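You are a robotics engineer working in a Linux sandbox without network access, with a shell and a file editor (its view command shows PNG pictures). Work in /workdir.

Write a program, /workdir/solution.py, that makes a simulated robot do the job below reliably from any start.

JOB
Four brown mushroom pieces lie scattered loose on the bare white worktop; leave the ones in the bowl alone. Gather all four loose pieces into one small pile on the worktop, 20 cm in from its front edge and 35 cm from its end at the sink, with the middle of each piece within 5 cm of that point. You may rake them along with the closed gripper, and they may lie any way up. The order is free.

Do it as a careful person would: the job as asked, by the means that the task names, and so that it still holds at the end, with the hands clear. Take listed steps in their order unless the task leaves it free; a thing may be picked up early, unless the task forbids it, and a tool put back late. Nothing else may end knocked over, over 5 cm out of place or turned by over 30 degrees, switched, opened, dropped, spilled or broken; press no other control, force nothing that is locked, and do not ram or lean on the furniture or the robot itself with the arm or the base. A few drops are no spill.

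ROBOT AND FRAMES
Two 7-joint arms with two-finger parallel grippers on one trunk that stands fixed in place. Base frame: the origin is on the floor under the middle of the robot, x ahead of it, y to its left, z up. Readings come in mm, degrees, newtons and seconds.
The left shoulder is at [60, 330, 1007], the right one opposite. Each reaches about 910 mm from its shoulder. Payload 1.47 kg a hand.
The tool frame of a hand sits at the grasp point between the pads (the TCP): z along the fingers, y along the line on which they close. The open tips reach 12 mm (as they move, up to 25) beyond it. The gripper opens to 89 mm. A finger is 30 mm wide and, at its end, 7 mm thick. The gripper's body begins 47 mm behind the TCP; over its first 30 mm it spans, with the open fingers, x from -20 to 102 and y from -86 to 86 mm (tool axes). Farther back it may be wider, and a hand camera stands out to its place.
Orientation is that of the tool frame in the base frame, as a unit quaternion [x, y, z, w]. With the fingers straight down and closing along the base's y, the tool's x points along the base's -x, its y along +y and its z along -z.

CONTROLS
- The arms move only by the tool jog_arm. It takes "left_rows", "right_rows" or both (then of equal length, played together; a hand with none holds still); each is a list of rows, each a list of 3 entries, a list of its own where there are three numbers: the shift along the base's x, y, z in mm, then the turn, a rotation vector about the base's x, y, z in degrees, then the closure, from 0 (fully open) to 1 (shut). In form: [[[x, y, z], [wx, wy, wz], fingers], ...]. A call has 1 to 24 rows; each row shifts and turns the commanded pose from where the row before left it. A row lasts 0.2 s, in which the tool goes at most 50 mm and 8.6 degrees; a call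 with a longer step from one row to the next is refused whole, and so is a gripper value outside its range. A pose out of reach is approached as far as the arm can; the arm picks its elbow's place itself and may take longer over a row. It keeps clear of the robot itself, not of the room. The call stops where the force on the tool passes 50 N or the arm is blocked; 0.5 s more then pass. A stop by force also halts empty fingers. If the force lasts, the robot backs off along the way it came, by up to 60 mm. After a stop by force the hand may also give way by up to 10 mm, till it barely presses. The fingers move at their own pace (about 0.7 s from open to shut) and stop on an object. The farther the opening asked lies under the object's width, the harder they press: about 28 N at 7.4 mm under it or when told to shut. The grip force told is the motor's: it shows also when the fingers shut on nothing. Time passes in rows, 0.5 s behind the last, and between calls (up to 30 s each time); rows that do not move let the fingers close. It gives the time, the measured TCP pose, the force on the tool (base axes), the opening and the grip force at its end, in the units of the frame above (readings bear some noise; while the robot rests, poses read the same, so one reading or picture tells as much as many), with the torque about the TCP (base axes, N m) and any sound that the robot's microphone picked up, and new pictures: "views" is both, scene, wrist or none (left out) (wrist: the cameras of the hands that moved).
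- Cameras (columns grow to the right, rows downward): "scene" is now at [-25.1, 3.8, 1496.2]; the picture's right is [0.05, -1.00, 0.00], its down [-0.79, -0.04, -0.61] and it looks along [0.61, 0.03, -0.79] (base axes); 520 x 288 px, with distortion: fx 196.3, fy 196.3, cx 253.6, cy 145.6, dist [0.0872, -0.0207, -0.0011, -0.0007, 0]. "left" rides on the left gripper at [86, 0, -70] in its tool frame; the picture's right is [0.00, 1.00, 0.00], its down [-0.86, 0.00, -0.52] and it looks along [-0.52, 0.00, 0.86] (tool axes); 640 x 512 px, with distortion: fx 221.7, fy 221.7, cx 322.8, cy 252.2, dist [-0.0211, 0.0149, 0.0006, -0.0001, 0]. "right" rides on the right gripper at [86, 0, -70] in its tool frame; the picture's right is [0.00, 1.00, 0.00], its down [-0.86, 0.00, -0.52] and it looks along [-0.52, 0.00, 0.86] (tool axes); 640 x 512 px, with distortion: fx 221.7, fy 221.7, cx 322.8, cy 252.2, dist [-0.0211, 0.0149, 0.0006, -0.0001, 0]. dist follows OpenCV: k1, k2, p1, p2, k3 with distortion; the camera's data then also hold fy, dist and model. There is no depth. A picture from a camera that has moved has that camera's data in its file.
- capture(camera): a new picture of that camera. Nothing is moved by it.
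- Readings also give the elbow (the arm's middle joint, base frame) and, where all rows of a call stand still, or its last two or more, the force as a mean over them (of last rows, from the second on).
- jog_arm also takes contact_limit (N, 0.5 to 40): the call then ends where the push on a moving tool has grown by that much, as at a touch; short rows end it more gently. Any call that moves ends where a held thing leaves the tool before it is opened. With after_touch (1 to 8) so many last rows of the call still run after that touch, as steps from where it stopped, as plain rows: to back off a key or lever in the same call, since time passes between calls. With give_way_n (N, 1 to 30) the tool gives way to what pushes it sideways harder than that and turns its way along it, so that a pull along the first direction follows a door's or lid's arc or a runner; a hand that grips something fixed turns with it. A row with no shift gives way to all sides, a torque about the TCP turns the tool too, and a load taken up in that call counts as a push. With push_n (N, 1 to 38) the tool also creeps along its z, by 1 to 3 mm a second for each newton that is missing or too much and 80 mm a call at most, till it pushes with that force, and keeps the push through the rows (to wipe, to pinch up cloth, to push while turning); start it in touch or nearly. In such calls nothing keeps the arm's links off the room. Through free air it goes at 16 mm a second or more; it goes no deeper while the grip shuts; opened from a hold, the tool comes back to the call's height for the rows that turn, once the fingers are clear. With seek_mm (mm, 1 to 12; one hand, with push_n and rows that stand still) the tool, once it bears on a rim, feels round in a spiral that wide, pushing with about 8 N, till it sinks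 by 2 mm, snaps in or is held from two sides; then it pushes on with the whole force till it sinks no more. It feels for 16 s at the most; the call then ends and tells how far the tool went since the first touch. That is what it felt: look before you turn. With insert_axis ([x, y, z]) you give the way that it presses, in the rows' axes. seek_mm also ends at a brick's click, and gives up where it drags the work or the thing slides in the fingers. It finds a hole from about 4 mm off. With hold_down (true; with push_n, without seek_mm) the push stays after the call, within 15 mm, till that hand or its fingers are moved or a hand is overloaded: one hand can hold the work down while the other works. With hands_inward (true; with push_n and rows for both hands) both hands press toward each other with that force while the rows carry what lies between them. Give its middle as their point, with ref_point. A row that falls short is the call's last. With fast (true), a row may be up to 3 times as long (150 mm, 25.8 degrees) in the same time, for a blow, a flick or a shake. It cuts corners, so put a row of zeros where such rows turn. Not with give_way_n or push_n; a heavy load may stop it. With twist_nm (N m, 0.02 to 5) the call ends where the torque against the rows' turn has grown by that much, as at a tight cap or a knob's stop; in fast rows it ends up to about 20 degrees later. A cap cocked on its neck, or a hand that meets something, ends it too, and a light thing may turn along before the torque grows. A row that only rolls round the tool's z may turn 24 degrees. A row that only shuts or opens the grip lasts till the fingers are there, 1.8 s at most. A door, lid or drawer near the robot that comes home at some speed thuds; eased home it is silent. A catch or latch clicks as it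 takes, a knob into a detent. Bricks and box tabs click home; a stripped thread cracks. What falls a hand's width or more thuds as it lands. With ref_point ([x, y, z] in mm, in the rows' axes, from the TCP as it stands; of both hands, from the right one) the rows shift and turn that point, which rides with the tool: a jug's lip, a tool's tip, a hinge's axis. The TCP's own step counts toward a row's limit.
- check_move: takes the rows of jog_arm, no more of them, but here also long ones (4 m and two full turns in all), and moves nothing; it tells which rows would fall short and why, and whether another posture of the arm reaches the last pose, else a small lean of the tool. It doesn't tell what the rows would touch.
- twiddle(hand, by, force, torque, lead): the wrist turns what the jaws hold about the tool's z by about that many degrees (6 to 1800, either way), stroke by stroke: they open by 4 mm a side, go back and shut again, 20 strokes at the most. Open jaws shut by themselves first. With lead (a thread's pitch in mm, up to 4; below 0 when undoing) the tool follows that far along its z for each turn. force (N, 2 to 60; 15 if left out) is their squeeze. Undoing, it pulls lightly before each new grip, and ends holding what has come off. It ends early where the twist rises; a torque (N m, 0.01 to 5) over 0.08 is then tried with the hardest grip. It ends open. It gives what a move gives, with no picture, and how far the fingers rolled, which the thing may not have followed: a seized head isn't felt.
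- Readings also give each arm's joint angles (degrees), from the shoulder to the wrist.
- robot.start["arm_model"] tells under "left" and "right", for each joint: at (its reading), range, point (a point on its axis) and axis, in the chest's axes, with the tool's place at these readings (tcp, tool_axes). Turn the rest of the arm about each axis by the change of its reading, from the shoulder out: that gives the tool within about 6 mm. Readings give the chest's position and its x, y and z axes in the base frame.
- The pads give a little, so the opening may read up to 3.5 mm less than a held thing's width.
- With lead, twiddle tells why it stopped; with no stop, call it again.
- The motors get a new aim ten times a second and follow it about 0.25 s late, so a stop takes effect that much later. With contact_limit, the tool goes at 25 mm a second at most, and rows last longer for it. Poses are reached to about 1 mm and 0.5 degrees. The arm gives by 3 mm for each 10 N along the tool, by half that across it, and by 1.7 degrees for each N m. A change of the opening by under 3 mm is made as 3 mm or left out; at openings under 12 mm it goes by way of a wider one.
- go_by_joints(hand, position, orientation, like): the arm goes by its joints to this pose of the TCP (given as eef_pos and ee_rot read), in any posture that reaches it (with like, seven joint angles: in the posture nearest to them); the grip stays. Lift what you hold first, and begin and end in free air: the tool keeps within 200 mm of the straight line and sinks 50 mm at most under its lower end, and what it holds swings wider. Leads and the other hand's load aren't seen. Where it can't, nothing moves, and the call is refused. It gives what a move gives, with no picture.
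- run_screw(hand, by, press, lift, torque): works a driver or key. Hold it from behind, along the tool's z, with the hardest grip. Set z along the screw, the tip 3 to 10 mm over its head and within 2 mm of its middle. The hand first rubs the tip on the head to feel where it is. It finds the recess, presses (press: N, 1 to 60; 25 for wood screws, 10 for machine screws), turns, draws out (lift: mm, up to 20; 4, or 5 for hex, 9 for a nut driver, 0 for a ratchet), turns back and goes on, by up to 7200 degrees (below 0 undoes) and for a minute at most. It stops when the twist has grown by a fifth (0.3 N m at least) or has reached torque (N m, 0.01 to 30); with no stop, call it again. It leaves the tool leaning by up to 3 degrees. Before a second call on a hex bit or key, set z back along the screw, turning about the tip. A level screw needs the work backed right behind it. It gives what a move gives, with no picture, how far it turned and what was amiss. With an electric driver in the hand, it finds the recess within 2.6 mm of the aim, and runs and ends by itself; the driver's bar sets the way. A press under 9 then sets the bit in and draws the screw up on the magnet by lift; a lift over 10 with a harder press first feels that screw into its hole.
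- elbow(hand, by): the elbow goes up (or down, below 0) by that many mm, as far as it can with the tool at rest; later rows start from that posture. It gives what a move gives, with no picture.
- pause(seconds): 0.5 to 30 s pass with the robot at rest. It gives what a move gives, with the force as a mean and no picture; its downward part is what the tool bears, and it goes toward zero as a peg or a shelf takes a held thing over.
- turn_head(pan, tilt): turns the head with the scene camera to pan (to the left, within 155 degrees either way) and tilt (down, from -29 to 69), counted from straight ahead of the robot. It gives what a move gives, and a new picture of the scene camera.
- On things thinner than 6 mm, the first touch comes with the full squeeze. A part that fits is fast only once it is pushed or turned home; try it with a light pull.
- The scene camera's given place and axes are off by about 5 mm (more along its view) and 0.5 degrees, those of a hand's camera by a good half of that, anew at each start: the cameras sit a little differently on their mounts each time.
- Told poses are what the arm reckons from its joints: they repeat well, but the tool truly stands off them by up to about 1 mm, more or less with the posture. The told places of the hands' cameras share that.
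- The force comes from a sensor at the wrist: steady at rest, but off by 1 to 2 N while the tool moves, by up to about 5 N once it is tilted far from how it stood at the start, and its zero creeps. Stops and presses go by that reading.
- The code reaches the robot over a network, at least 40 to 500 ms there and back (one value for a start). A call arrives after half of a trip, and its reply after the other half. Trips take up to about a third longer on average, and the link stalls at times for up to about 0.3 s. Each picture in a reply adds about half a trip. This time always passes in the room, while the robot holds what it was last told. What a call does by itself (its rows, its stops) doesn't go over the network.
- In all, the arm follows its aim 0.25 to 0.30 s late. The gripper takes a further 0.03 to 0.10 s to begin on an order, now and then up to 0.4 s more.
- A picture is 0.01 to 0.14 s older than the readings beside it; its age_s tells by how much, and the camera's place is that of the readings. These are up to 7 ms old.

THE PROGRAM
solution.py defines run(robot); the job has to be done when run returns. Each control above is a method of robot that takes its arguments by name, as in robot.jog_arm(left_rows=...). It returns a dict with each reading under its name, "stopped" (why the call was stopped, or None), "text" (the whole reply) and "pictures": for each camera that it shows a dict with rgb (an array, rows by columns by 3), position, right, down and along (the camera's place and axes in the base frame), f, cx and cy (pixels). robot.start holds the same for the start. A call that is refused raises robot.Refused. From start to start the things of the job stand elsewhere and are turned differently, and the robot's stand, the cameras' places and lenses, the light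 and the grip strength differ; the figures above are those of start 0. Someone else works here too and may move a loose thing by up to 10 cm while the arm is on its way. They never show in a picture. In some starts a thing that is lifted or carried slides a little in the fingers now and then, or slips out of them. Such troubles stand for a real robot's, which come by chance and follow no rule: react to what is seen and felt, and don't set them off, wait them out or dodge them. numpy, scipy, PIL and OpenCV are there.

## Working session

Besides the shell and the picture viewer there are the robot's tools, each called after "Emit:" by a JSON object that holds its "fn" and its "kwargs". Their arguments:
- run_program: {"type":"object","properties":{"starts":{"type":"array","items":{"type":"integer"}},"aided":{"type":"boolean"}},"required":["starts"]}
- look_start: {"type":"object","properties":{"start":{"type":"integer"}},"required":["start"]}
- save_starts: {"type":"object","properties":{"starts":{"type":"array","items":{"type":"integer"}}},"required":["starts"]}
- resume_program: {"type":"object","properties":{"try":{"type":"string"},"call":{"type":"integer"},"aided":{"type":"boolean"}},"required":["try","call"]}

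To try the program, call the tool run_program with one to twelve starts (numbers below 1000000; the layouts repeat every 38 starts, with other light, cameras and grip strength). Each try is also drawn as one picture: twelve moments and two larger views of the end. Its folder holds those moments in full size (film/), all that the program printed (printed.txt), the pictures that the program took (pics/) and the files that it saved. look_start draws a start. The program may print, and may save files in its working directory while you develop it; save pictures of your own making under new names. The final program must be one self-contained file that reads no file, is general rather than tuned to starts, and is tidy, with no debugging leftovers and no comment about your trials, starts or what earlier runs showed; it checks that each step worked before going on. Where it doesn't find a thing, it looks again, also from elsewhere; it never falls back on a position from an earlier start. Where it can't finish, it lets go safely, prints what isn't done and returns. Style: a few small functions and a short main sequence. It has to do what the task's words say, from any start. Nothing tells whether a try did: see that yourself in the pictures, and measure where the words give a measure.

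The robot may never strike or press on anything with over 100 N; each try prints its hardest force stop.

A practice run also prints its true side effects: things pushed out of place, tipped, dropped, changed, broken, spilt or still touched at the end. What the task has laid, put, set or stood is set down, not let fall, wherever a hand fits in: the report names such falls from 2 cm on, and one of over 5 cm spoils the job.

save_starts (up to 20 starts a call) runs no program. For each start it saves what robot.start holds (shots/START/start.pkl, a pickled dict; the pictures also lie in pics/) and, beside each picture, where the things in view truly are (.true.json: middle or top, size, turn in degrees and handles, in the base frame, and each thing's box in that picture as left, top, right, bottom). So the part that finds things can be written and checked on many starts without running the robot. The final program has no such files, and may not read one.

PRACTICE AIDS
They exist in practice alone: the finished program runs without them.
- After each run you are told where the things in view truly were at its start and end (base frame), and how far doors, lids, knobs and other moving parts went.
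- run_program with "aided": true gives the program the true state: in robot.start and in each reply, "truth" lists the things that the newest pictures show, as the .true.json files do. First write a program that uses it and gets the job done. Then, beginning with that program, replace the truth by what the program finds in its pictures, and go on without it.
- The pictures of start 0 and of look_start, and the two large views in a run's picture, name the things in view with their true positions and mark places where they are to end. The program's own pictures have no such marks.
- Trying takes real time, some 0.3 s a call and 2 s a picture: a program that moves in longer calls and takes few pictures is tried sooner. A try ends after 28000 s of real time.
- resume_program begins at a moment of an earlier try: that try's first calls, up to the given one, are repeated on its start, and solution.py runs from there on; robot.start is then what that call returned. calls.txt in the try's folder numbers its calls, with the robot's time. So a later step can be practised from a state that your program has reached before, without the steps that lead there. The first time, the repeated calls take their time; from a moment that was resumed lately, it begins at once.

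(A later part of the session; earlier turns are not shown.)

View /workdir/pics/b.png

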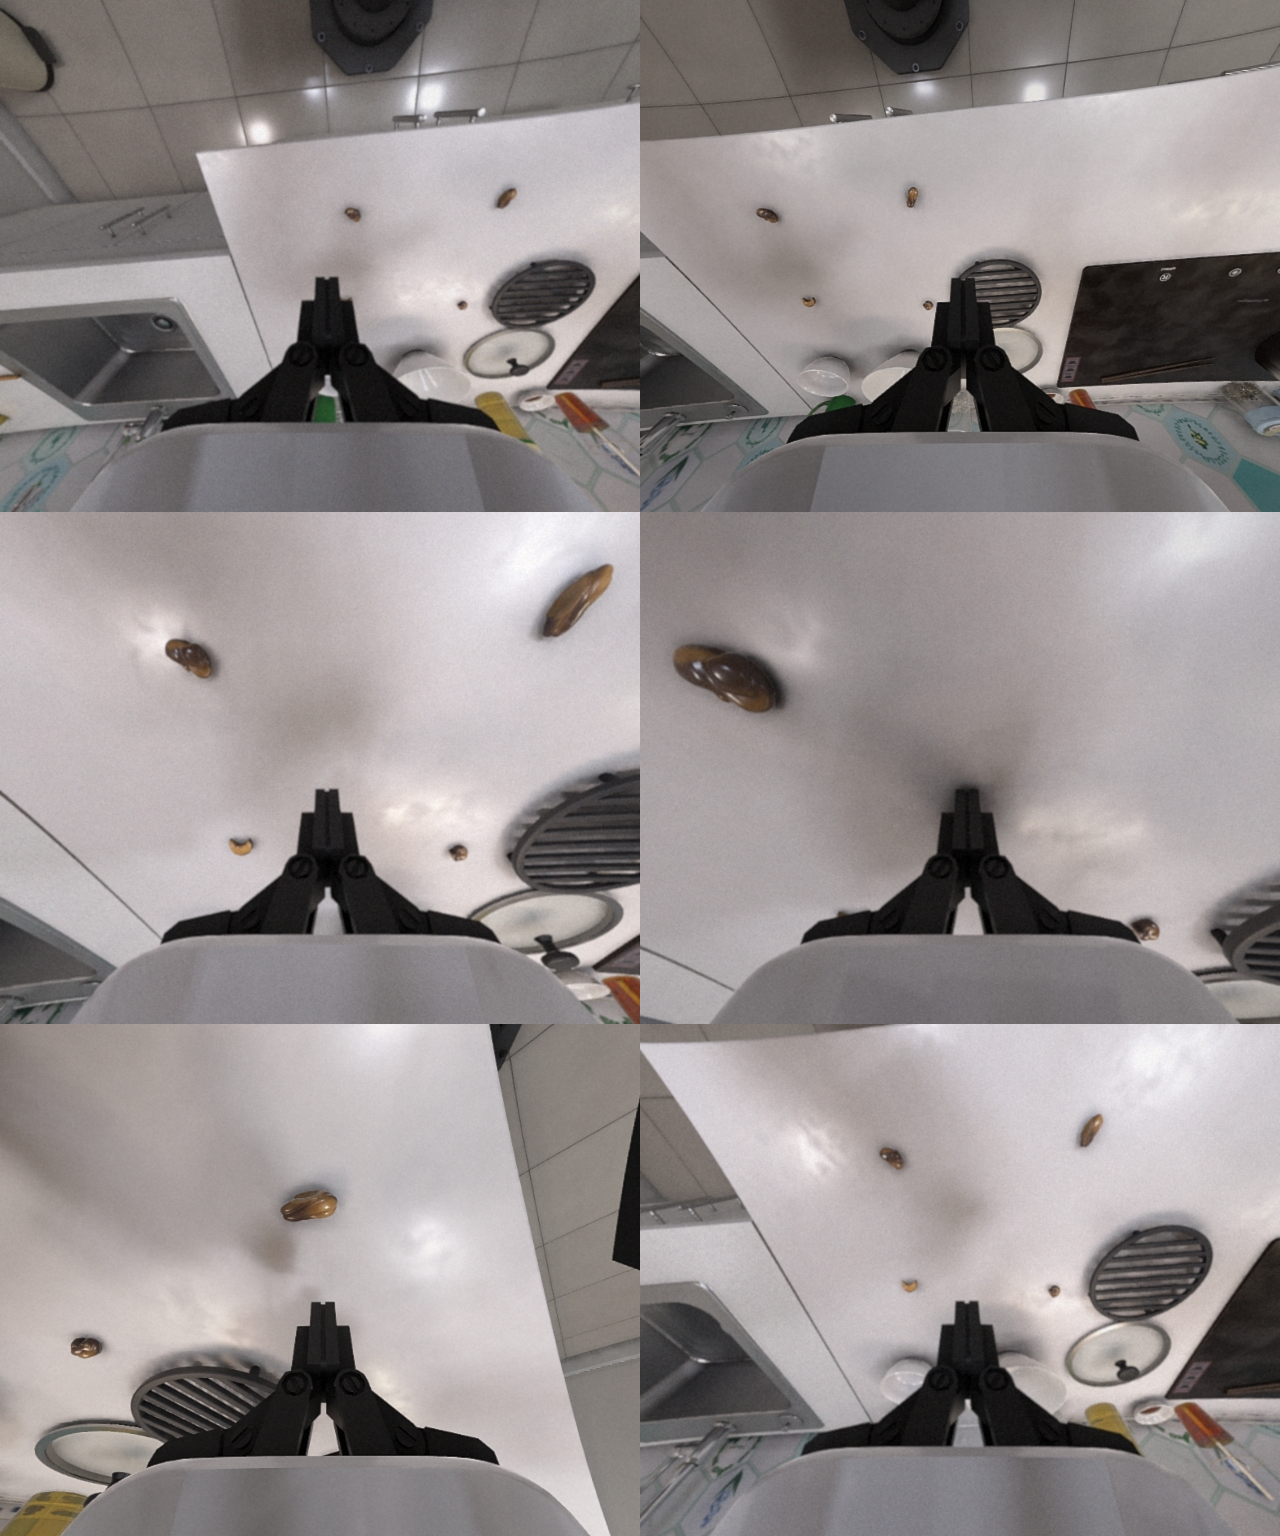

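```bash
cd /workdir; cat > col.py <<'E'
import json,numpy as np,pickle,cv2
tiles=[]
for s in range(38):
    d=pickle.load(open(f'shots/{s}/start.pkl','rb'))
    for c in ['left','right']:
        p=d['pictures'][c]
        im=cv2.GaussianBlur(p['rgb'].astype(np.float32),(0,0),1.0)
        g=im.mean(2)
        w=np.median(im[g>np.percentile(g,75)],axis=0)
        n=im/w
        ch=(n[...,0]-n[...,2])/(n[...,0]+n[...,2]+0.2)
        out=[]
        for t in json.load(open(f'shots/{s}/pics/000_{c}.true.json'))['things']:
            if t['name'].startswith('mush') and 'box' in t:
                l,tp,r,b=t['box']
                out.append('%.2f/%.2f'%(np.percentile(ch[tp:b+1,l:r+1],80),np.percentile(n[tp:b+1,l:r+1,2],20)))
        bright=n.mean(2)>0.6
        dark=(n.mean(2)<0.25)
        print(s,c,w.round(),'bright chroma99 %.3f'%np.percentile(ch[bright],99),'dark99 %.3f'%np.percentile(ch[300:][dark[300:]],95),out)
        if s in (3,8,14,21,30,35):
            tiles.append(np.clip(ch*800+60,0,255).astype(np.uint8))
cv2.imwrite('pics/a.png',cv2.resize(np.vstack([np.hstack(tiles[i:i+4]) for i in (0,4,8)]),None,fx=.7,fy=.7,interpolation=cv2.INTER_AREA))
E
python col.py
```

```text
0 left [187. 179. 177.] bright chroma99 0.028 dark99 0.062 ['0.16/0.46', '0.14/0.26', '0.12/0.43']
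0 right [192. 185. 186.] bright chroma99 0.039 dark99 0.042 ['0.15/0.41', '0.12/0.36', '0.17/0.52']
1 left [246. 241. 238.] bright chroma99 0.050 dark99 0.057 ['0.17/0.41', '0.15/0.35', '0.13/0.42']
1 right [249. 237. 233.] bright chroma99 0.049 dark99 0.041 ['0.16/0.45', '0.12/0.40', '0.17/0.50']
2 left [246. 242. 245.] bright chroma99 0.042 dark99 0.049 ['0.17/0.35', '0.15/0.32', '0.11/0.43']
2 right [194. 192. 193.] bright chroma99 0.041 dark99 0.031 ['0.14/0.36', '0.12/0.36', '0.12/0.46']
3 left [189. 183. 184.] bright chroma99 0.054 dark99 0.061 ['0.13/0.37', '0.13/0.30', '0.13/0.40', '0.19/0.41']
3 right [169. 156. 150.] bright chroma99 0.055 dark99 0.031 ['0.15/0.35', '0.14/0.36', '0.13/0.39', '0.20/0.42']
4 left [201. 192. 197.] bright chroma99 0.036 dark99 0.056 ['0.14/0.33', '0.16/0.35', '0.11/0.45']
4 right [187. 182. 185.] bright chroma99 0.043 dark99 0.017 ['0.13/0.35', '0.16/0.36', '0.14/0.35', '0.22/0.46']
5 left [252. 245. 239.] bright chroma99 0.059 dark99 0.062 ['0.18/0.39', '0.17/0.27', '0.15/0.40', '0.21/0.42']
5 right [220. 212. 203.] bright chroma99 0.059 dark99 0.052 ['0.17/0.44', '0.14/0.34', '0.14/0.44', '0.21/0.46']
6 left [187. 174. 173.] bright chroma99 0.030 dark99 0.068 ['0.18/0.33', '0.15/0.29', '0.14/0.36', '0.21/0.36']
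6 right [193. 186. 187.] bright chroma99 0.039 dark99 0.048 ['0.15/0.34', '0.14/0.33', '0.13/0.42', '0.18/0.45']
7 left [159. 159. 165.] bright chroma99 0.032 dark99 0.051 ['0.18/0.38', '0.15/0.29', '0.13/0.40', '0.19/0.41']
7 right [175. 171. 176.] bright chroma99 0.045 dark99 0.039 ['0.13/0.42', '0.13/0.37', '0.16/0.49']
8 left [218. 219. 218.] bright chroma99 0.045 dark99 0.058 ['0.18/0.39', '0.17/0.30', '0.16/0.35', '0.23/0.41']
8 right [215. 208. 205.] bright chroma99 0.051 dark99 0.019 ['0.10/0.35', '0.14/0.37', '0.12/0.40', '0.18/0.48']
9 left [205. 192. 190.] bright chroma99 0.043 dark99 0.073 ['0.15/0.41', '0.15/0.33', '0.13/0.44']
9 right [223. 212. 212.] bright chroma99 0.031 dark99 0.031 ['0.14/0.34', '0.15/0.35', '0.12/0.33', '0.17/0.46']
10 left [212. 206. 210.] bright chroma99 0.035 dark99 0.061 ['0.18/0.40', '0.14/0.25', '0.15/0.36', '0.22/0.40']
10 right [215. 213. 212.] bright chroma99 0.039 dark99 0.034 ['0.17/0.37', '0.14/0.27', '0.18/0.51']
11 left [186. 184. 180.] bright chroma99 0.033 dark99 0.069 ['0.20/0.36', '0.14/0.27', '0.15/0.38', '0.21/0.34']
11 right [210. 202. 197.] bright chroma99 0.044 dark99 0.043 ['0.19/0.34', '0.15/0.28', '0.21/0.40']
12 left [184. 189. 194.] bright chroma99 0.038 dark99 0.050 ['0.15/0.43', '0.14/0.25', '0.13/0.43', '0.16/0.33']
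12 right [210. 202. 205.] bright chroma99 0.040 dark99 0.034 ['0.17/0.37', '0.13/0.32', '0.10/0.17', '0.17/0.40']
13 left [205. 198. 200.] bright chroma99 0.033 dark99 0.064 ['0.12/0.41', '0.14/0.27', '0.13/0.44', '0.15/0.38']
13 right [210. 206. 211.] bright chroma99 0.041 dark99 0.007 ['0.14/0.38', '0.12/0.28', '0.11/0.41', '0.17/0.42']
14 left [217. 219. 223.] bright chroma99 0.042 dark99 0.046 ['0.14/0.44', '0.13/0.29', '0.09/0.47', '0.16/0.51']
14 right [215. 210. 211.] bright chroma99 0.044 dark99 0.024 ['0.16/0.39', '0.14/0.34', '0.15/0.53']
15 left [203. 201. 202.] bright chroma99 0.029 dark99 0.062 ['0.20/0.37', '0.15/0.27', '0.14/0.39', '0.16/0.33']
15 right [236. 225. 221.] bright chroma99 0.033 dark99 0.028 ['0.17/0.33', '0.15/0.33', '0.12/0.42', '0.20/0.41']
16 left [220. 213. 212.] bright chroma99 0.042 dark99 0.066 ['0.17/0.39', '0.14/0.33', '0.14/0.43', '0.23/0.35']
16 right [228. 219. 221.] bright chroma99 0.047 dark99 0.037 ['0.16/0.40', '0.12/0.38', '0.18/0.45']
17 left [191. 187. 185.] bright chroma99 0.058 dark99 0.059 ['0.15/0.46', '0.12/0.40', '0.13/0.44', '0.17/0.44']
17 right [199. 193. 194.] bright chroma99 0.057 dark99 0.036 ['0.18/0.37', '0.14/0.37', '0.11/0.48', '0.19/0.46']
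18 left [224. 221. 218.] bright chroma99 0.039 dark99 0.051 ['0.11/0.41', '0.12/0.36', '0.10/0.46']
18 right [223. 228. 234.] bright chroma99 0.040 dark99 0.015 ['0.14/0.40', '0.15/0.32', '0.11/0.48', '0.19/0.46']
19 left [211. 203. 196.] bright chroma99 0.048 dark99 0.069 ['0.16/0.35', '0.13/0.36', '0.14/0.46', '0.16/0.40']
19 right [242. 240. 241.] bright chroma99 0.051 dark99 0.035 ['0.14/0.36', '0.16/0.33', '0.15/0.38', '0.22/0.38']
20 left [205. 194. 193.] bright chroma99 0.035 dark99 0.058 ['0.19/0.34', '0.18/0.28', '0.15/0.34', '0.23/0.38']
20 right [179. 175. 175.] bright chroma99 0.043 dark99 0.014 ['0.15/0.39', '0.12/0.36', '0.11/0.45', '0.18/0.48']
21 left [215. 207. 215.] bright chroma99 0.048 dark99 0.055 ['0.15/0.39', '0.14/0.30', '0.16/0.38', '0.16/0.31']
21 right [225. 215. 212.] bright chroma99 0.051 dark99 0.042 ['0.15/0.40', '0.16/0.33', '0.12/0.42', '0.18/0.40']
22 left [206. 204. 206.] bright chroma99 0.027 dark99 0.058 ['0.14/0.38', '0.13/0.27', '0.11/0.45', '0.21/0.37']
22 right [198. 196. 196.] bright chroma99 0.036 dark99 0.029 ['0.16/0.32', '0.13/0.30', '0.20/0.47']
23 left [202. 194. 195.] bright chroma99 0.031 dark99 0.072 ['0.12/0.39', '0.13/0.32', '0.12/0.46', '0.16/0.35']
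23 right [191. 183. 186.] bright chroma99 0.050 dark99 0.020 ['0.12/0.37', '0.15/0.31', '0.12/0.39', '0.22/0.35']
24 left [226. 232. 237.] bright chroma99 0.040 dark99 0.047 ['0.11/0.36', '0.10/0.44', '0.09/0.51', '0.14/0.22']
24 right [215. 208. 207.] bright chroma99 0.044 dark99 0.023 ['0.13/0.32', '0.13/0.40', '0.12/0.30', '0.20/0.46']
25 left [202. 193. 201.] bright chroma99 0.050 dark99 0.058 ['0.15/0.41', '0.12/0.33', '0.13/0.42']
25 right [184. 183. 193.] bright chroma99 0.047 dark99 0.028 ['0.15/0.35', '0.15/0.34', '0.14/0.43']
26 left [199. 200. 208.] bright chroma99 0.027 dark99 0.043 ['0.16/0.34', '0.13/0.35', '0.14/0.37']
26 right [184. 189. 200.] bright chroma99 0.036 dark99 0.008 ['0.12/0.39', '0.16/0.33', '0.12/0.43', '0.18/0.40']
27 left [205. 208. 213.] bright chroma99 0.036 dark99 0.049 ['0.15/0.39', '0.14/0.34', '0.12/0.40', '0.15/0.41']
27 right [208. 204. 207.] bright chroma99 0.041 dark99 0.024 ['0.16/0.44', '0.14/0.34', '0.14/0.42']
28 left [218. 210. 208.] bright chroma99 0.056 dark99 0.060 ['0.16/0.45', '0.14/0.37', '0.12/0.41', '0.16/0.33']
28 right [216. 204. 206.] bright chroma99 0.051 dark99 0.046 ['0.19/0.35', '0.13/0.37', '0.19/0.41']
29 left [213. 206. 217.] bright chroma99 0.038 dark99 0.052 ['0.14/0.38', '0.13/0.35', '0.10/0.47', '0.16/0.39']
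29 right [166. 167. 182.] bright chroma99 0.037 dark99 0.028 ['0.15/0.34', '0.14/0.37', '0.14/0.33', '0.14/0.43']
30 left [243. 236. 230.] bright chroma99 0.048 dark99 0.057 ['0.14/0.41', '0.14/0.35', '0.11/0.45', '0.15/0.37']
30 right [218. 219. 215.] bright chroma99 0.047 dark99 0.045 ['0.12/0.42', '0.14/0.37', '0.14/0.46', '0.20/0.43']
31 left [188. 183. 176.] bright chroma99 0.041 dark99 0.066 ['0.19/0.34', '0.13/0.24', '0.12/0.41', '0.14/0.41']
31 right [170. 161. 157.] bright chroma99 0.050 dark99 0.034 ['0.17/0.45', '0.14/0.30', '0.17/0.47']
32 left [215. 219. 224.] bright chroma99 0.035 dark99 0.056 ['0.15/0.44', '0.14/0.35', '0.12/0.43', '0.15/0.40']
32 right [241. 241. 241.] bright chroma99 0.038 dark99 0.024 ['0.15/0.39', '0.13/0.39', '0.18/0.41']
33 left [227. 217. 216.] bright chroma99 0.043 dark99 0.063 ['0.12/0.38', '0.13/0.38', '0.10/0.51', '0.18/0.44']
33 right [187. 183. 186.] bright chroma99 0.045 dark99 0.025 ['0.19/0.26', '0.16/0.31', '0.16/0.32', '0.24/0.35']
34 left [217. 187. 176.] bright chroma99 0.039 dark99 0.076 ['0.19/0.34', '0.16/0.22', '0.16/0.38', '0.18/0.37']
34 right [195. 188. 189.] bright chroma99 0.054 dark99 0.030 ['0.15/0.37', '0.14/0.30', '0.17/0.50']
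35 left [198. 194. 196.] bright chroma99 0.040 dark99 0.065 ['0.15/0.45', '0.11/0.32', '0.13/0.39']
35 right [196. 193. 193.] bright chroma99 0.039 dark99 0.035 ['0.18/0.35', '0.13/0.28', '0.18/0.48']
36 left [238. 235. 234.] bright chroma99 0.032 dark99 0.051 ['0.15/0.33', '0.12/0.36', '0.14/0.42', '0.21/0.39']
36 right [214. 213. 216.] bright chroma99 0.043 dark99 0.018 ['0.12/0.31', '0.11/0.38', '0.20/0.44']
37 left [202. 193. 193.] bright chroma99 0.042 dark99 0.061 ['0.15/0.45', '0.16/0.34', '0.14/0.40']
37 right [194. 190. 192.] bright chroma99 0.032 dark99 0.015 ['0.19/0.33', '0.17/0.32', '0.14/0.37', '0.16/0.38']
```

View /workdir/pics/a.png

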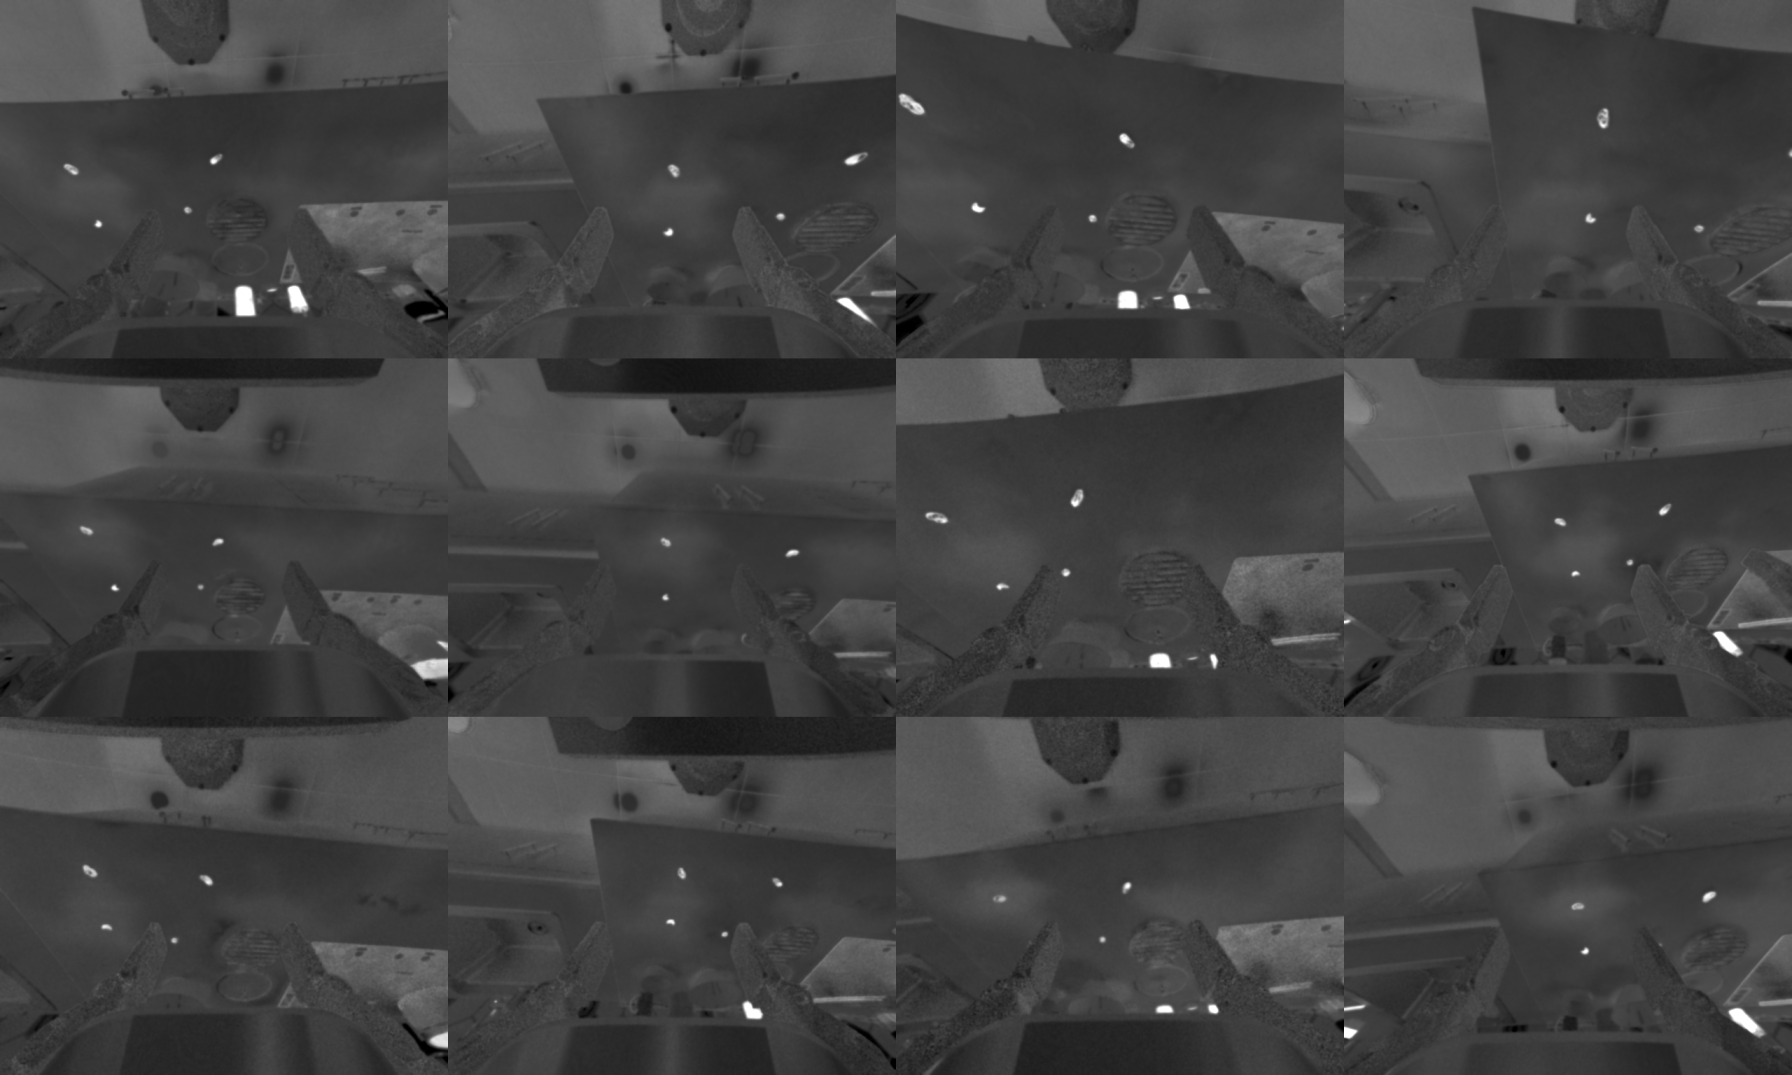

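```bash
cd /workdir; cat > solution.py <<'E'
"""Rake the four loose mushroom pieces into one small pile with the shut gripper.

Lengths are in mm, angles in degrees, places in the robot's base frame.
"""
from collections import namedtuple

import cv2
import numpy as np
from scipy import ndimage
from scipy.spatial import cKDTree
from scipy.spatial.transform import Rotation

# The job.
PIECES = 4
FROM_FRONT, FROM_END = 200.0, 350.0
PILE_RADIUS = 46.0        # all that is brown has to end this near the goal
WORK_AREA = (470, 750)    # depth and length of worktop searched, from its corner
FREE_DEPTH = 360.0        # the hand's body stays this near the front, off the crockery
HALF_HEIGHT = 6.0         # of a piece
PIECE_LENGTH = 36.0

# The robot.
SIDES = {"left": 1, "right": -1}
SHOULDER = np.array([60.0, 330.0, 1007.0])
WRIST_BACK, WRIST_ASIDE, WRIST_REACH = 247.0, 76.0, 635.0
TIP_LENGTH, TIP_HALF_THICK, TIP_HALF_WIDE = 25.0, 6.0, 15.0
BODY_CORNERS = np.array([[102.0, -25.0, -47.0], [102.0, 25.0, -47.0]])
DOWN = Rotation.from_quat([0, 1, 0, 0])
UP = np.array([0.0, 0.0, 1.0])

# The way of working.
FIRST_CENTRE = np.array([550.0, 0.0, 850.0])   # looked at till the goal is known
LOOKOUTS = [(-80, 220, 300), (-30, 150, 250), (-130, 280, 330)]
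HOVER, SKIM = 45.0, 1.5   # heights of the fingertips over the worktop
STEP = 20.0               # of a push between two looks
STOP_SHORT = 28.0         # of the goal, for the fingertips
MOST_STROKES = 24

# The plan view on which all pictures are laid out.
CELL = 2.0
GRID = np.stack(np.meshgrid(np.arange(120, 1000, CELL), np.arange(-650, 650, CELL),
                            indexing="ij"), axis=-1)

View = namedtuple("View", "eye z light brown seen")
Top = namedtuple("Top", "corner axes z goal")
Stroke = namedtuple("Stroke", "hand rot way start end centre")


class GiveUp(Exception):
    """The job cannot be carried on."""


def unit(degrees):
    return np.array([np.cos(np.radians(degrees)), np.sin(np.radians(degrees))])


def across(way):
    return np.array([-way[1], way[0]])


def distance(points, point):
    return np.linalg.norm(points - point, axis=-1)


# ---------------------------------------------------------------- seeing

def plan_view(pic, z):
    """Lay a hand camera's picture out on the level plane at height z."""
    eye = np.asarray(pic["position"])
    rays = np.dstack([GRID, np.full(GRID.shape[:2], z)]) - eye
    depth = np.maximum(rays @ pic["along"], 1e-3)
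    x, y = (np.clip(rays @ pic[axis] / depth, -2, 2) for axis in ("right", "down"))
    k1, k2, p1, p2, k3 = pic["dist"]
    r2 = x * x + y * y
    bend = 1 + r2 * (k1 + r2 * (k2 + r2 * k3))
    u = pic["cx"] + pic["f"] * (x * bend + 2 * p1 * x * y + p2 * (r2 + 2 * x * x))
    v = pic["cy"] + pic["fy"] * (y * bend + 2 * p2 * x * y + p1 * (r2 + 2 * y * y))

    rgb = cv2.GaussianBlur(pic["rgb"].astype(np.float32), (0, 0), 0.9)
    grey = rgb.mean(axis=2)
    rgb /= np.median(rgb[grey >= np.percentile(grey, 75)], axis=0)
    rgb = cv2.remap(rgb, u.astype(np.float32), v.astype(np.float32), cv2.INTER_LINEAR)
    inside = (u > 1) & (u < grey.shape[1] - 2) & (v > 1) & (v < grey.shape[0] - 2)
    gripper = (y > 0.56) | ((y > 0.04) & (np.abs(x) < 0.11 + 0.4 * y))
    red, blue = rgb[..., 0], rgb[..., 2]
    return View(eye, z, rgb.mean(axis=2), inside * (red - blue) / (red + blue + 0.2),
                inside & ~gripper)


def brown_cells(view):
    """Mark the small brown patches that have white around them."""
    found = np.zeros(view.seen.shape, bool)
    labels, _ = ndimage.label((view.brown > 0.07) & (view.light < 0.8))
    for label in np.unique(labels[(view.brown > 0.11) & (labels > 0)]):
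        patch = labels == label
        if not 60 < patch.sum() * CELL ** 2 < 4000:
            continue
        near, far = (ndimage.binary_dilation(patch, iterations=n) for n in (3, 8))
        ring = view.light[far & ~near & view.seen]
        if ring.size and np.mean(ring > 0.5) > 0.6:
            found |= patch
    return ndimage.binary_fill_holes(found | ndimage.binary_closing(found))


def patches(cells):
    labels, count = ndimage.label(cells, np.ones((3, 3)))
    return [GRID[labels == label] for label in range(1, count + 1)]


def height_by_stereo(views):
    """The worktop's height, from where both cameras' rays to the pieces meet."""
    spots = [np.array([p.mean(axis=0) for p in patches(brown_cells(v))]) for v in views]
    if not all(len(s) for s in spots):
        return None

    def agreement(z):
        one, other = (v.eye[:2] + (s - v.eye[:2]) * (z - v.eye[2]) / (v.z - v.eye[2])
                      for v, s in zip(views, spots))
        return np.exp(-(distance(one[:, None], other) / 15) ** 2).sum()

    z = max(views[0].z + np.arange(-120, 120), key=agreement)
    return z - HALF_HEIGHT if agreement(z) > 1.2 else None


def brightness_steps(views):
    """Places where the brightness changes, and its slope there."""
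    places, slopes = [], []
    for view in views:
        slope = np.dstack(np.gradient(ndimage.gaussian_filter(view.light, 1)))
        keep = ndimage.binary_erosion(view.seen, iterations=4) & (distance(slope, 0) > 0.015)
        places.append(GRID[keep])
        slopes.append(slope[keep])
    return np.vstack(places), np.vstack(slopes)


def strongest_edge(places, slopes, normal):
    """Strength and offset of the best straight dark-to-white edge with this normal."""
    rise = slopes @ normal
    weight = rise * (rise > 0.9 * distance(slopes, 0))
    bins = np.arange(-1200.5, 1201)
    votes = ndimage.gaussian_filter1d(np.histogram(places @ normal, bins, weights=weight)[0], 2)
    return votes.max(), bins[votes.argmax()] + 0.5


def fit_top(pics, z):
    """Find the front edge, the end at the sink (to the right) and from them the goal."""
    places, slopes = brightness_steps([plan_view(pic, z) for pic in pics])
    (front_strength, front), angle = max((strongest_edge(places, slopes, unit(a)), a)
                                         for a in np.arange(-25, 25, 0.2))
    axes = np.array([unit(angle), unit(angle + 90)])
    strip = np.abs(places @ axes[0] - front - 80) < 70
    end_strength, end = strongest_edge(places[strip], slopes[strip], axes[1])
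    print("edges", front_strength, end_strength)
    if front_strength < 3 or end_strength < 0.6:
        return None
    corner = np.array([front, end]) @ axes
    return Top(corner, axes, z, corner + np.array([FROM_FRONT, FROM_END]) @ axes)


def in_work_area(top, places):
    local = (places - top.corner) @ top.axes.T
    return np.all((local > 0) & (local < WORK_AREA), axis=-1)


def read_top(pics, top):
    """The brown patches on the worktop, and the places that other things take up."""
    views = [plan_view(pic, top.z + HALF_HEIGHT) for pic in pics]
    area = in_work_area(top, GRID)
    brown = np.any([brown_cells(v) for v in views], axis=0)
    seen = np.any([v.seen for v in views], axis=0)
    white = np.any([v.seen & (v.light > 0.5) for v in views], axis=0)
    rim = ~ndimage.binary_erosion(area, iterations=5)
    dark = seen & ~white & ~rim & ~ndimage.binary_dilation(brown, iterations=3)
    return [p for p in patches(brown) if in_work_area(top, p.mean(axis=0))], GRID[dark]


# ---------------------------------------------------------------- moving

class Arms:
    """Moves the hands, fingers shut, and keeps the newest readings."""

    def __init__(self, robot):
        self.robot, self.now = robot, robot.start

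    def pose(self, hand):
        return (np.array(self.now[hand + "_eef_pos"]),
                Rotation.from_quat(self.now[hand + "_ee_rot"]))

    def rows(self, hand, points, rot, step, turn_step=8.0):
        here, now = self.pose(hand)
        turn, rows = (rot * now.inv()).as_rotvec(degrees=True), []
        for point in points:
            count = int(max(distance(point, here) / step, distance(turn, 0) / turn_step)) + 1
            rows += [[((point - here) / count).tolist(), (turn / count).tolist(), 1.0]] * count
            here, turn = point, np.zeros(3)
        return rows

    def can_reach(self, hand, points, rot):
        rows = self.rows(hand, points, rot, np.inf, np.inf)
        return "every row is in reach" in self.robot.check_move(**{hand + "_rows": rows})["text"]

    def move(self, hand, points, rot, step=40.0, **options):
        """Take the TCP through the points; tell whether it got there unstopped."""
        rows = self.rows(hand, points, rot, step)
        for first in range(0, len(rows), 24):
            self.now = self.robot.jog_arm(**{hand + "_rows": rows[first:first + 24]},
                                          views="none", **options)
            if self.now["stopped"]:
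                print("stopped", self.now["stopped"], self.pose(hand)[0])
                return False
        return distance(self.pose(hand)[0], points[-1]) < 5

    def lift(self, hand, z):
        here, rot = self.pose(hand)
        if here[2] < z - 5:
            self.move(hand, [np.append(here[:2], z)], rot, step=20)

    def picture(self, hand):
        return self.robot.capture(camera=hand)["pictures"][hand]


def tcp_for(place, z, rot, way):
    """The TCP that puts the fingertips' leading edge at this place and height."""
    ahead = np.sign(rot.apply([0, 1, 0])[:2] @ way)
    return np.append(place, z) - rot.apply([0, ahead * TIP_HALF_THICK, TIP_LENGTH])


def look(arms, centre, lookout):
    """Hold both hands high over the worktop and return their cameras' pictures."""
    for hand, side in SIDES.items():
        spot = centre + np.array(lookout) * (1, side, 1)
        if distance(arms.pose(hand)[0], spot) > 5:
            arms.move(hand, [spot], DOWN)
    return [arms.picture(hand) for hand in SIDES]


def touch_down(arms, hand, tcp, rot, doubt):
    """Lower the tips lightly on to the worktop, due at this TCP; return the height error."""
    if arms.move(hand, [tcp + (doubt + 3) * UP], rot, step=4, contact_limit=3):
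        arms.move(hand, [tcp - doubt * UP], rot, step=1.2, contact_limit=3)
    return arms.pose(hand)[0][2] - tcp[2]


def feel_height(arms, top, taken):
    """Touch a bare spot near the goal and return the worktop's height there."""
    spots = [top.goal + np.array([-back, along]) @ top.axes
             for back in (40, 90, 140) for along in (0, -50, 50)]
    spot = max(spots, key=lambda s: distance(taken, s).min())
    hand = "left" if spot[1] > 0 else "right"
    tcp = np.append(spot, top.z + TIP_LENGTH)
    if not arms.move(hand, [tcp + HOVER * UP], DOWN):
        return None
    error = touch_down(arms, hand, tcp, DOWN, doubt=12)
    arms.lift(hand, tcp[2] + HOVER)
    print("felt", top.z, error)
    return top.z + error if abs(error) < 11 else None


def find_top(arms):
    """Locate the worktop and the goal on it, from other lookouts if need be."""
    for lookout in LOOKOUTS:
        pics = look(arms, FIRST_CENTRE, lookout)
        z = height_by_stereo([plan_view(pic, FIRST_CENTRE[2]) for pic in pics])
        top = z and fit_top(pics, z)
        if not top:
            continue
        pieces, things = read_top(pics, top)
        z = pieces and feel_height(arms, top, np.vstack(pieces + [things]))
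        top = z and fit_top(pics, z)
        if top:
            return top
    raise GiveUp("the worktop's edges and height were not found")


def survey(arms, top, least_brown):
    """Look over the worktop, from other lookouts too while some piece is unaccounted for."""
    pics = []
    for lookout in LOOKOUTS:
        pics += look(arms, np.append(top.goal, top.z), lookout)
        pieces, things = read_top(pics, top)
        complete = len(pieces) >= PIECES or sum(map(len, pieces)) >= least_brown
        print("survey", [(p.mean(0).round().tolist(), len(p), round(distance(p, top.goal).max())) for p in pieces], complete)
        if complete:
            break
    return pieces, things, complete


# ---------------------------------------------------------------- planning

def outer_piece(patch, goal):
    """Of a patch, which may be several pieces, the piece farthest from the goal."""
    return patch[distance(patch, patch[distance(patch, goal).argmax()]) < PIECE_LENGTH]


def wrist_distance(hand, tcp, rot):
    axis = rot.apply(UP)
    arm = tcp - WRIST_BACK * axis - SHOULDER * (1, SIDES[hand], 1)
    return np.hypot(arm @ axis, distance(np.cross(arm, axis), 0) - WRIST_ASIDE)


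def holds(heading):
    """Ways to hold a hand with a finger's broad side forward, each with its cost."""
    lean_axis = np.append(across(unit(heading)), 0)
    for hand, side in SIDES.items():
        for yaw in (side * (heading - 90)) % 180 - np.array([0, 180]):
            for lean in (0, 10, 20, 30, 40) if -15 <= yaw <= 175 else ():
                rot = (Rotation.from_rotvec(lean * lean_axis, degrees=True)
                       * Rotation.from_euler("z", side * yaw, degrees=True) * DOWN)
                yield hand, rot, 0.02 * lean ** 2 + 0.05 * abs(yaw)


def crowding(tree, start, way, length, half_width):
    """How far, at the worst, things intrude on the margin round this rectangle."""
    points = [start + a * way + b * across(way)
              for a in np.linspace(0, length, int(abs(length) / 5) + 2)
              for b in np.linspace(-half_width, half_width, 7)]
    return max(0.0, 12 - tree.query(points)[0].min())


def strokes_for(piece, others, things, top):
    """Straight strokes that bring a piece to the goal, or first out of a tight spot."""
    centre = piece.mean(axis=0)
    to_goal = top.goal - centre
    everything, fixed = cKDTree(np.vstack([others, things])), cKDTree(things)
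    depth_limit = max(FREE_DEPTH, (centre - top.corner) @ top.axes[0] + 40)
    for turn in range(-100, 101, 10):
        heading = np.degrees(np.arctan2(to_goal[1], to_goal[0])) + turn
        way = unit(heading)
        rear = centre + way * ((piece - centre) @ way).min()
        start = rear - 10 * way
        end = rear + way * max(40, 0.7 * to_goal @ way) if turn else top.goal - STOP_SHORT * way
        if not in_work_area(top, end + PIECE_LENGTH * way):
            continue
        cost = (abs(turn) + 20 * bool(turn)
                + 12 * crowding(everything, start, way, -18, TIP_HALF_WIDE)
                + 4 * crowding(fixed, start, way, distance(end, start) + 20, TIP_HALF_WIDE))
        for hand, rot, hold_cost in holds(heading):
            tcps = [tcp_for(place, top.z + HOVER, rot, way) for place in (start, end)]
            stretch = max(wrist_distance(hand, tcp, rot) for tcp in tcps)
            body = np.vstack([(tcp + rot.apply(BODY_CORNERS))[:, :2] for tcp in tcps])
            if stretch < WRIST_REACH and ((body - top.corner) @ top.axes[0]).max() < depth_limit:
                yield (cost + hold_cost + 0.3 * max(0, stretch - 560),
                       Stroke(hand, rot, way, start, end, centre))


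def choose_stroke(arms, top, pieces, things):
    """The easiest stroke that an arm can make for any piece that lies astray."""
    options, brown = [], np.vstack(pieces)
    for patch in pieces:
        if distance(patch, top.goal).max() > PILE_RADIUS:
            piece = outer_piece(patch, top.goal)
            others = brown[cKDTree(piece).query(brown)[0] > 0]
            options += strokes_for(piece, others, things, top)
    for cost, s in sorted(options, key=lambda option: option[0])[:40]:
        path = [tcp_for(place, top.z + height, s.rot, s.way)
                for place, height in ((s.start, HOVER), (s.start, 0), (s.end, 0), (s.end, HOVER))]
        ok = arms.can_reach(s.hand, path, s.rot)
        print("option", round(cost), s.hand, s.centre.round(), s.way.round(2), s.start.round(), s.end.round(), s.rot.apply([1, 0, 0]).round(2), s.rot.apply(UP).round(2), ok)
        if ok:
            return s
    raise GiveUp("no arm gets behind the pieces that are left")


# ---------------------------------------------------------------- raking

def rear_of_piece(arms, top, stroke, expected):
    """Look closely: the place for the tips right behind the piece, None if it is gone."""
    cells = GRID[brown_cells(plan_view(arms.picture(stroke.hand), top.z + HALF_HEIGHT))]
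    cells = cells[distance(cells, expected) < 26]
    if len(cells) * CELL ** 2 < 80:
        return None
    ahead, side = cells @ stroke.way, across(stroke.way)
    return ahead.min() * stroke.way + (cells[ahead < ahead.min() + 24] @ side).mean() * side


def push(arms, top, stroke, tips, z):
    """Push in short steps, setting the tips behind the piece's middle before each."""
    hand, rot, way, side = stroke.hand, stroke.rot, stroke.way, across(stroke.way)
    gap = 10.0
    while (stroke.end - tips) @ way > 1:
        rear = rear_of_piece(arms, top, stroke, tips + (gap + 12) * way)
        if rear is None:
            print("lost")
            return
        offset, left = (rear - tips) @ side, (stroke.end - tips) @ way
        print("   push", tips.round(1), "gap %.1f offset %.1f left %.0f" % ((rear - tips) @ way, offset, left), arms.now[hand + "_wrist_force"], arms.pose(hand)[0][2].round(1))
        path = [tips - 3 * way, tips - 3 * way + offset * side] if abs(offset) > 2.5 else [tips]
        slant = np.clip((stroke.end - rear) @ side / max(left, 30), -0.25, 0.25)
        tips = path[-1] + (min(STEP + gap, left) + (tips - path[-1]) @ way) * (way + slant * side)
        if not arms.move(hand, [tcp_for(p, z, rot, way) for p in path + [tips]], rot,
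                         step=10, contact_limit=6):
            return
        gap = 0.0
    arms.move(hand, [tcp_for(tips - 6 * way, z, rot, way)], rot, contact_limit=6)


def rake(arms, top, stroke):
    """Make one stroke. Return the place of anything that the hand met coming down."""
    hand, rot, way = stroke.hand, stroke.rot, stroke.way
    if not arms.move(hand, [tcp_for(stroke.start, top.z + HOVER, rot, way)], rot):
        return [stroke.start]
    rear = rear_of_piece(arms, top, stroke, stroke.centre)
    if rear is None or distance(rear - 10 * way, stroke.start) > 12:
        print("moved", rear)
        return []
    tips = rear - 10 * way
    tcp = tcp_for(tips, top.z, rot, way)
    error = touch_down(arms, hand, tcp, rot, doubt=3)
    print("touch", error, "correction", (tips - stroke.start).round(1))
    if error < 3:
        z = top.z + SKIM + (error if error > -2.5 else 0)
        arms.move(hand, [tcp_for(tips, z, rot, way)], rot)
        push(arms, top, stroke, tips, z)
    arms.lift(hand, tcp[2] + HOVER)
    return [] if error < 3 else [tips]


def gather(arms, top):
    """Rake and look by turns till every piece is seen to lie in the pile."""
    least_brown, met = np.inf, []
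    for _ in range(MOST_STROKES):
        pieces, things, complete = survey(arms, top, least_brown)
        if len(pieces) == PIECES:
            least_brown = 0.8 * sum(map(len, pieces))
        if all(distance(p, top.goal).max() <= PILE_RADIUS for p in pieces):
            if complete:
                return
            raise GiveUp("not all four pieces could be seen")
        met += rake(arms, top, choose_stroke(arms, top, pieces, np.vstack([things, *met])))
    raise GiveUp("some piece still lies outside the pile")


def run(robot):
    arms = Arms(robot)
    try:
        top = find_top(arms)
        print("top", top)
        gather(arms, top)
        print("Done: the four pieces lie in one pile at the goal.")
    except (GiveUp, robot.Refused) as reason:
        for hand in SIDES:
            arms.lift(hand, FIRST_CENTRE[2] + 150)
        print("The pile is not finished:", reason)
E
cat > off.py <<'E'
import json,numpy as np,pickle,cv2,time,sys
import solution as S
def truth(s):
    th={}
    for c in ['scene','left','right']:
        for t in json.load(open(f'shots/{s%38}/pics/000_{c}.true.json'))['things']:
            th[(t['name'],tuple(t.get('centre',t.get('top'))))]=t
    w=[t for t in th.values() if t['name']=='right worktop'][0]
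    a=np.radians(w['yaw']); ex=np.array([np.cos(a),np.sin(a)]); ey=np.array([-np.sin(a),np.cos(a)])
    goal=np.array(w['top'][:2])+ex*(330-310)-ey*(290-170)
    return goal,w['yaw']+90,[t['centre'] for t in th.values() if t['name'].startswith('mush')]
if __name__=='__main__':
  for s in range(38):
    d=pickle.load(open(f'shots/{s}/start.pkl','rb'))
    pics=[d['pictures'][c] for c in S.SIDES]
    t=time.time()
    z=S.height_by_stereo([S.plan_view(p,850.) for p in pics])
    top=S.fit_top(pics,850.)
    g,a,ps=truth(s)
    if top is None: print(s,z,'none'); continue
    pieces,things=S.read_top(pics,top)
    print(s,z,'goal err',(top.goal-g).round(1),'ang %.1f'%(np.degrees(np.arctan2(top.axes[0][1],top.axes[0][0]))-a),[(round(min(np.linalg.norm(p.mean(0)-q[:2]) for q in ps)),len(p)) for p in pieces],'%.1fs'%(time.time()-t))
E
python off.py | paste - -
```

```text
edges 35.18754980153801 3.917866421672212	0 853.0 goal err [-0.3 -0.1] ang 0.2 [(2, 134), (3, 154)] 1.0s
edges 34.833978114781814 6.410563539255793	1 853.0 goal err [-1.6  2.3] ang -0.0 [(2, 132), (2, 133)] 1.0s
edges 23.46218615429331 3.689325613057976	2 None goal err [-4.5 -4.5] ang -0.8 [(7, 192), (11, 120)] 0.9s
edges 29.874391986138853 3.8574553023863896	3 852.0 goal err [-0.9 -0.6] ang -0.4 [(4, 154), (7, 190), (3, 138), (12, 128)] 0.8s
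edges 27.229746316589573 5.457084746547812	4 844.0 goal err [-2.4 -0.7] ang -0.2 [(5, 168), (4, 152), (10, 109)] 0.8s
edges 27.42328167857974 3.7059287892337354	5 850.0 goal err [-3.2 -1.8] ang 0.2 [(5, 163), (7, 149), (7, 80), (9, 153)] 0.9s
edges 28.788618496612507 3.5911559092032492	6 852.0 goal err [1.7 2.2] ang -0.2 [(7, 155), (2, 146), (2, 96), (1, 160)] 0.9s
edges 32.8524152757615 3.9169394396355774	7 844.0 goal err [ 0.9 -3.7] ang -0.4 [(3, 175), (3, 130), (5, 148), (5, 82)] 0.9s
edges 25.674892051266625 4.341016137254649	8 847.0 goal err [-1.3 -0.5] ang 1.0 [(3, 176), (5, 99), (4, 170), (4, 144)] 0.7s
edges 31.73340962776488 2.888718133419694	9 849.0 goal err [ 1.2 -4.1] ang -0.2 [(2, 164), (5, 142)] 1.0s
edges 28.213972913078983 3.680728113157474	10 841.0 goal err [1.1 1. ] ang -0.8 [(4, 151), (5, 213), (8, 84), (13, 142)] 0.9s
edges 30.283883916403 3.0502312541103094	11 844.0 goal err [4.  0.1] ang 0.2 [(3, 150), (4, 177), (6, 123)] 0.8s
edges 32.95568296467786 3.2553469239439647	12 842.0 goal err [-0.9 -2.2] ang 0.2 [(7, 204), (7, 154), (13, 110)] 0.9s
edges 32.86438377485017 3.2911859510071864	13 846.0 goal err [1.  3.5] ang 0.4 [(4, 153), (7, 192), (5, 84), (10, 97)] 0.9s
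edges 27.474580529389712 4.132358313611425	14 848.0 goal err [-0.8  2.5] ang 0.2 [(5, 192), (1, 177), (10, 116)] 0.9s
edges 25.137293764782243 4.350372507097573	15 854.0 goal err [4.  6.9] ang -0.4 [(5, 174), (1, 181), (3, 111), (9, 114)] 0.7s
edges 33.75964920274274 3.7800726529082054	16 844.0 goal err [-0.1 -4.8] ang 0.2 [(4, 132), (5, 172), (4, 155)] 0.9s
edges 32.82023729392916 3.4387091228875897	17 855.0 goal err [-0.8  7.6] ang 0.6 [(6, 136), (5, 144), (8, 68), (2, 151)] 1.1s
edges 25.45730936040902 5.673388208816789	18 None goal err [1.1 3.1] ang 0.8 [(15, 118), (3, 155), (9, 82)] 0.9s
edges 28.253036712868962 5.088395439288638	19 852.0 goal err [4.  0.6] ang -0.4 [(4, 144), (3, 148), (4, 114), (1, 86)] 0.9s
edges 26.030139369792565 4.583217607952649	20 846.0 goal err [-1.3 -0.6] ang -0.0 [(1, 158), (2, 140), (2, 174), (2, 132)] 0.8s
edges 32.87757741260734 3.6142264974251925	21 852.0 goal err [-1.7 -1.3] ang 0.6 [(2, 133), (5, 156), (3, 103), (5, 128)] 0.9s
edges 32.303085177369475 3.250014941570729	22 848.0 goal err [-2.1 -3. ] ang -0.0 [(1, 163), (1, 147), (2, 158)] 0.9s
edges 32.07211682925303 3.234875283451482	23 853.0 goal err [-0.5  0.1] ang -0.6 [(5, 144), (4, 127), (3, 159), (1, 101)] 0.8s
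edges 27.27030706725968 6.063397371651757	24 841.0 goal err [1.1 0.8] ang 0.2 [(2, 123), (1, 144)] 0.9s
edges 33.03015249556981 6.996018873958112	25 853.0 goal err [3.4 1. ] ang -0.2 [(3, 127), (6, 142)] 1.0s
edges 27.453382790499525 4.377861992043638	26 846.0 goal err [-0.1 -4.4] ang -0.6 [(3, 155), (2, 135), (4, 82), (5, 104)] 0.8s
edges 32.62455188987495 6.730566596064126	27 None goal err [2.5 3.9] ang -0.8 [(3, 122), (4, 104), (3, 73), (2, 122)] 0.9s
edges 31.131019551173694 4.23125090062161	28 851.0 goal err [-2.2 -3.4] ang -0.4 [(6, 158), (4, 148), (7, 115)] 1.0s
edges 32.54097839463063 6.252492706562799	29 850.0 goal err [0.1 0.8] ang 0.2 [(2, 121), (4, 125), (0, 97), (1, 143)] 0.9s
edges 29.384556734250545 4.024566096783161	30 847.0 goal err [ 1.2 -1.8] ang -0.4 [(2, 151), (2, 115), (2, 111), (5, 103)] 0.9s
edges 27.373249799444814 3.3782919503353455	31 856.0 goal err [0.3 4.2] ang -0.0 [(4, 156), (5, 197), (5, 83), (6, 104)] 0.9s
edges 34.332527297490564 5.916532663305306	32 847.0 goal err [2.1 4.7] ang -0.0 [(4, 117), (2, 135), (1, 104)] 0.9s
edges 29.06728589808462 3.439123354244298	33 854.0 goal err [ 1.6 -4. ] ang -0.2 [(3, 135), (7, 163), (3, 155), (6, 132)] 0.9s
edges 23.202411080640793 3.593620442317933	34 844.0 goal err [2.6 1.8] ang -0.2 [(3, 158), (5, 203), (5, 114)] 0.9s
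edges 30.081113841186585 5.235426748197963	35 849.0 goal err [-0.2 -0.7] ang -0.0 [(2, 180), (2, 165)] 0.9s
edges 29.25722906560796 3.77918555150483	36 852.0 goal err [-2.7 -5.6] ang -0.0 [(1, 122), (6, 157), (3, 168)] 0.7s
edges 28.127622151035823 3.2475514466688695	37 854.0 goal err [-2.1  3. ] ang -0.4 [(1, 174), (4, 167), (2, 106)] 0.9s
```

```bash
cd /workdir; sed -i 's/doubt=12)/doubt=20)/; s/abs(error) < 11 else/abs(error) < 19 else/' solution.py
```

```text
(no output)
```

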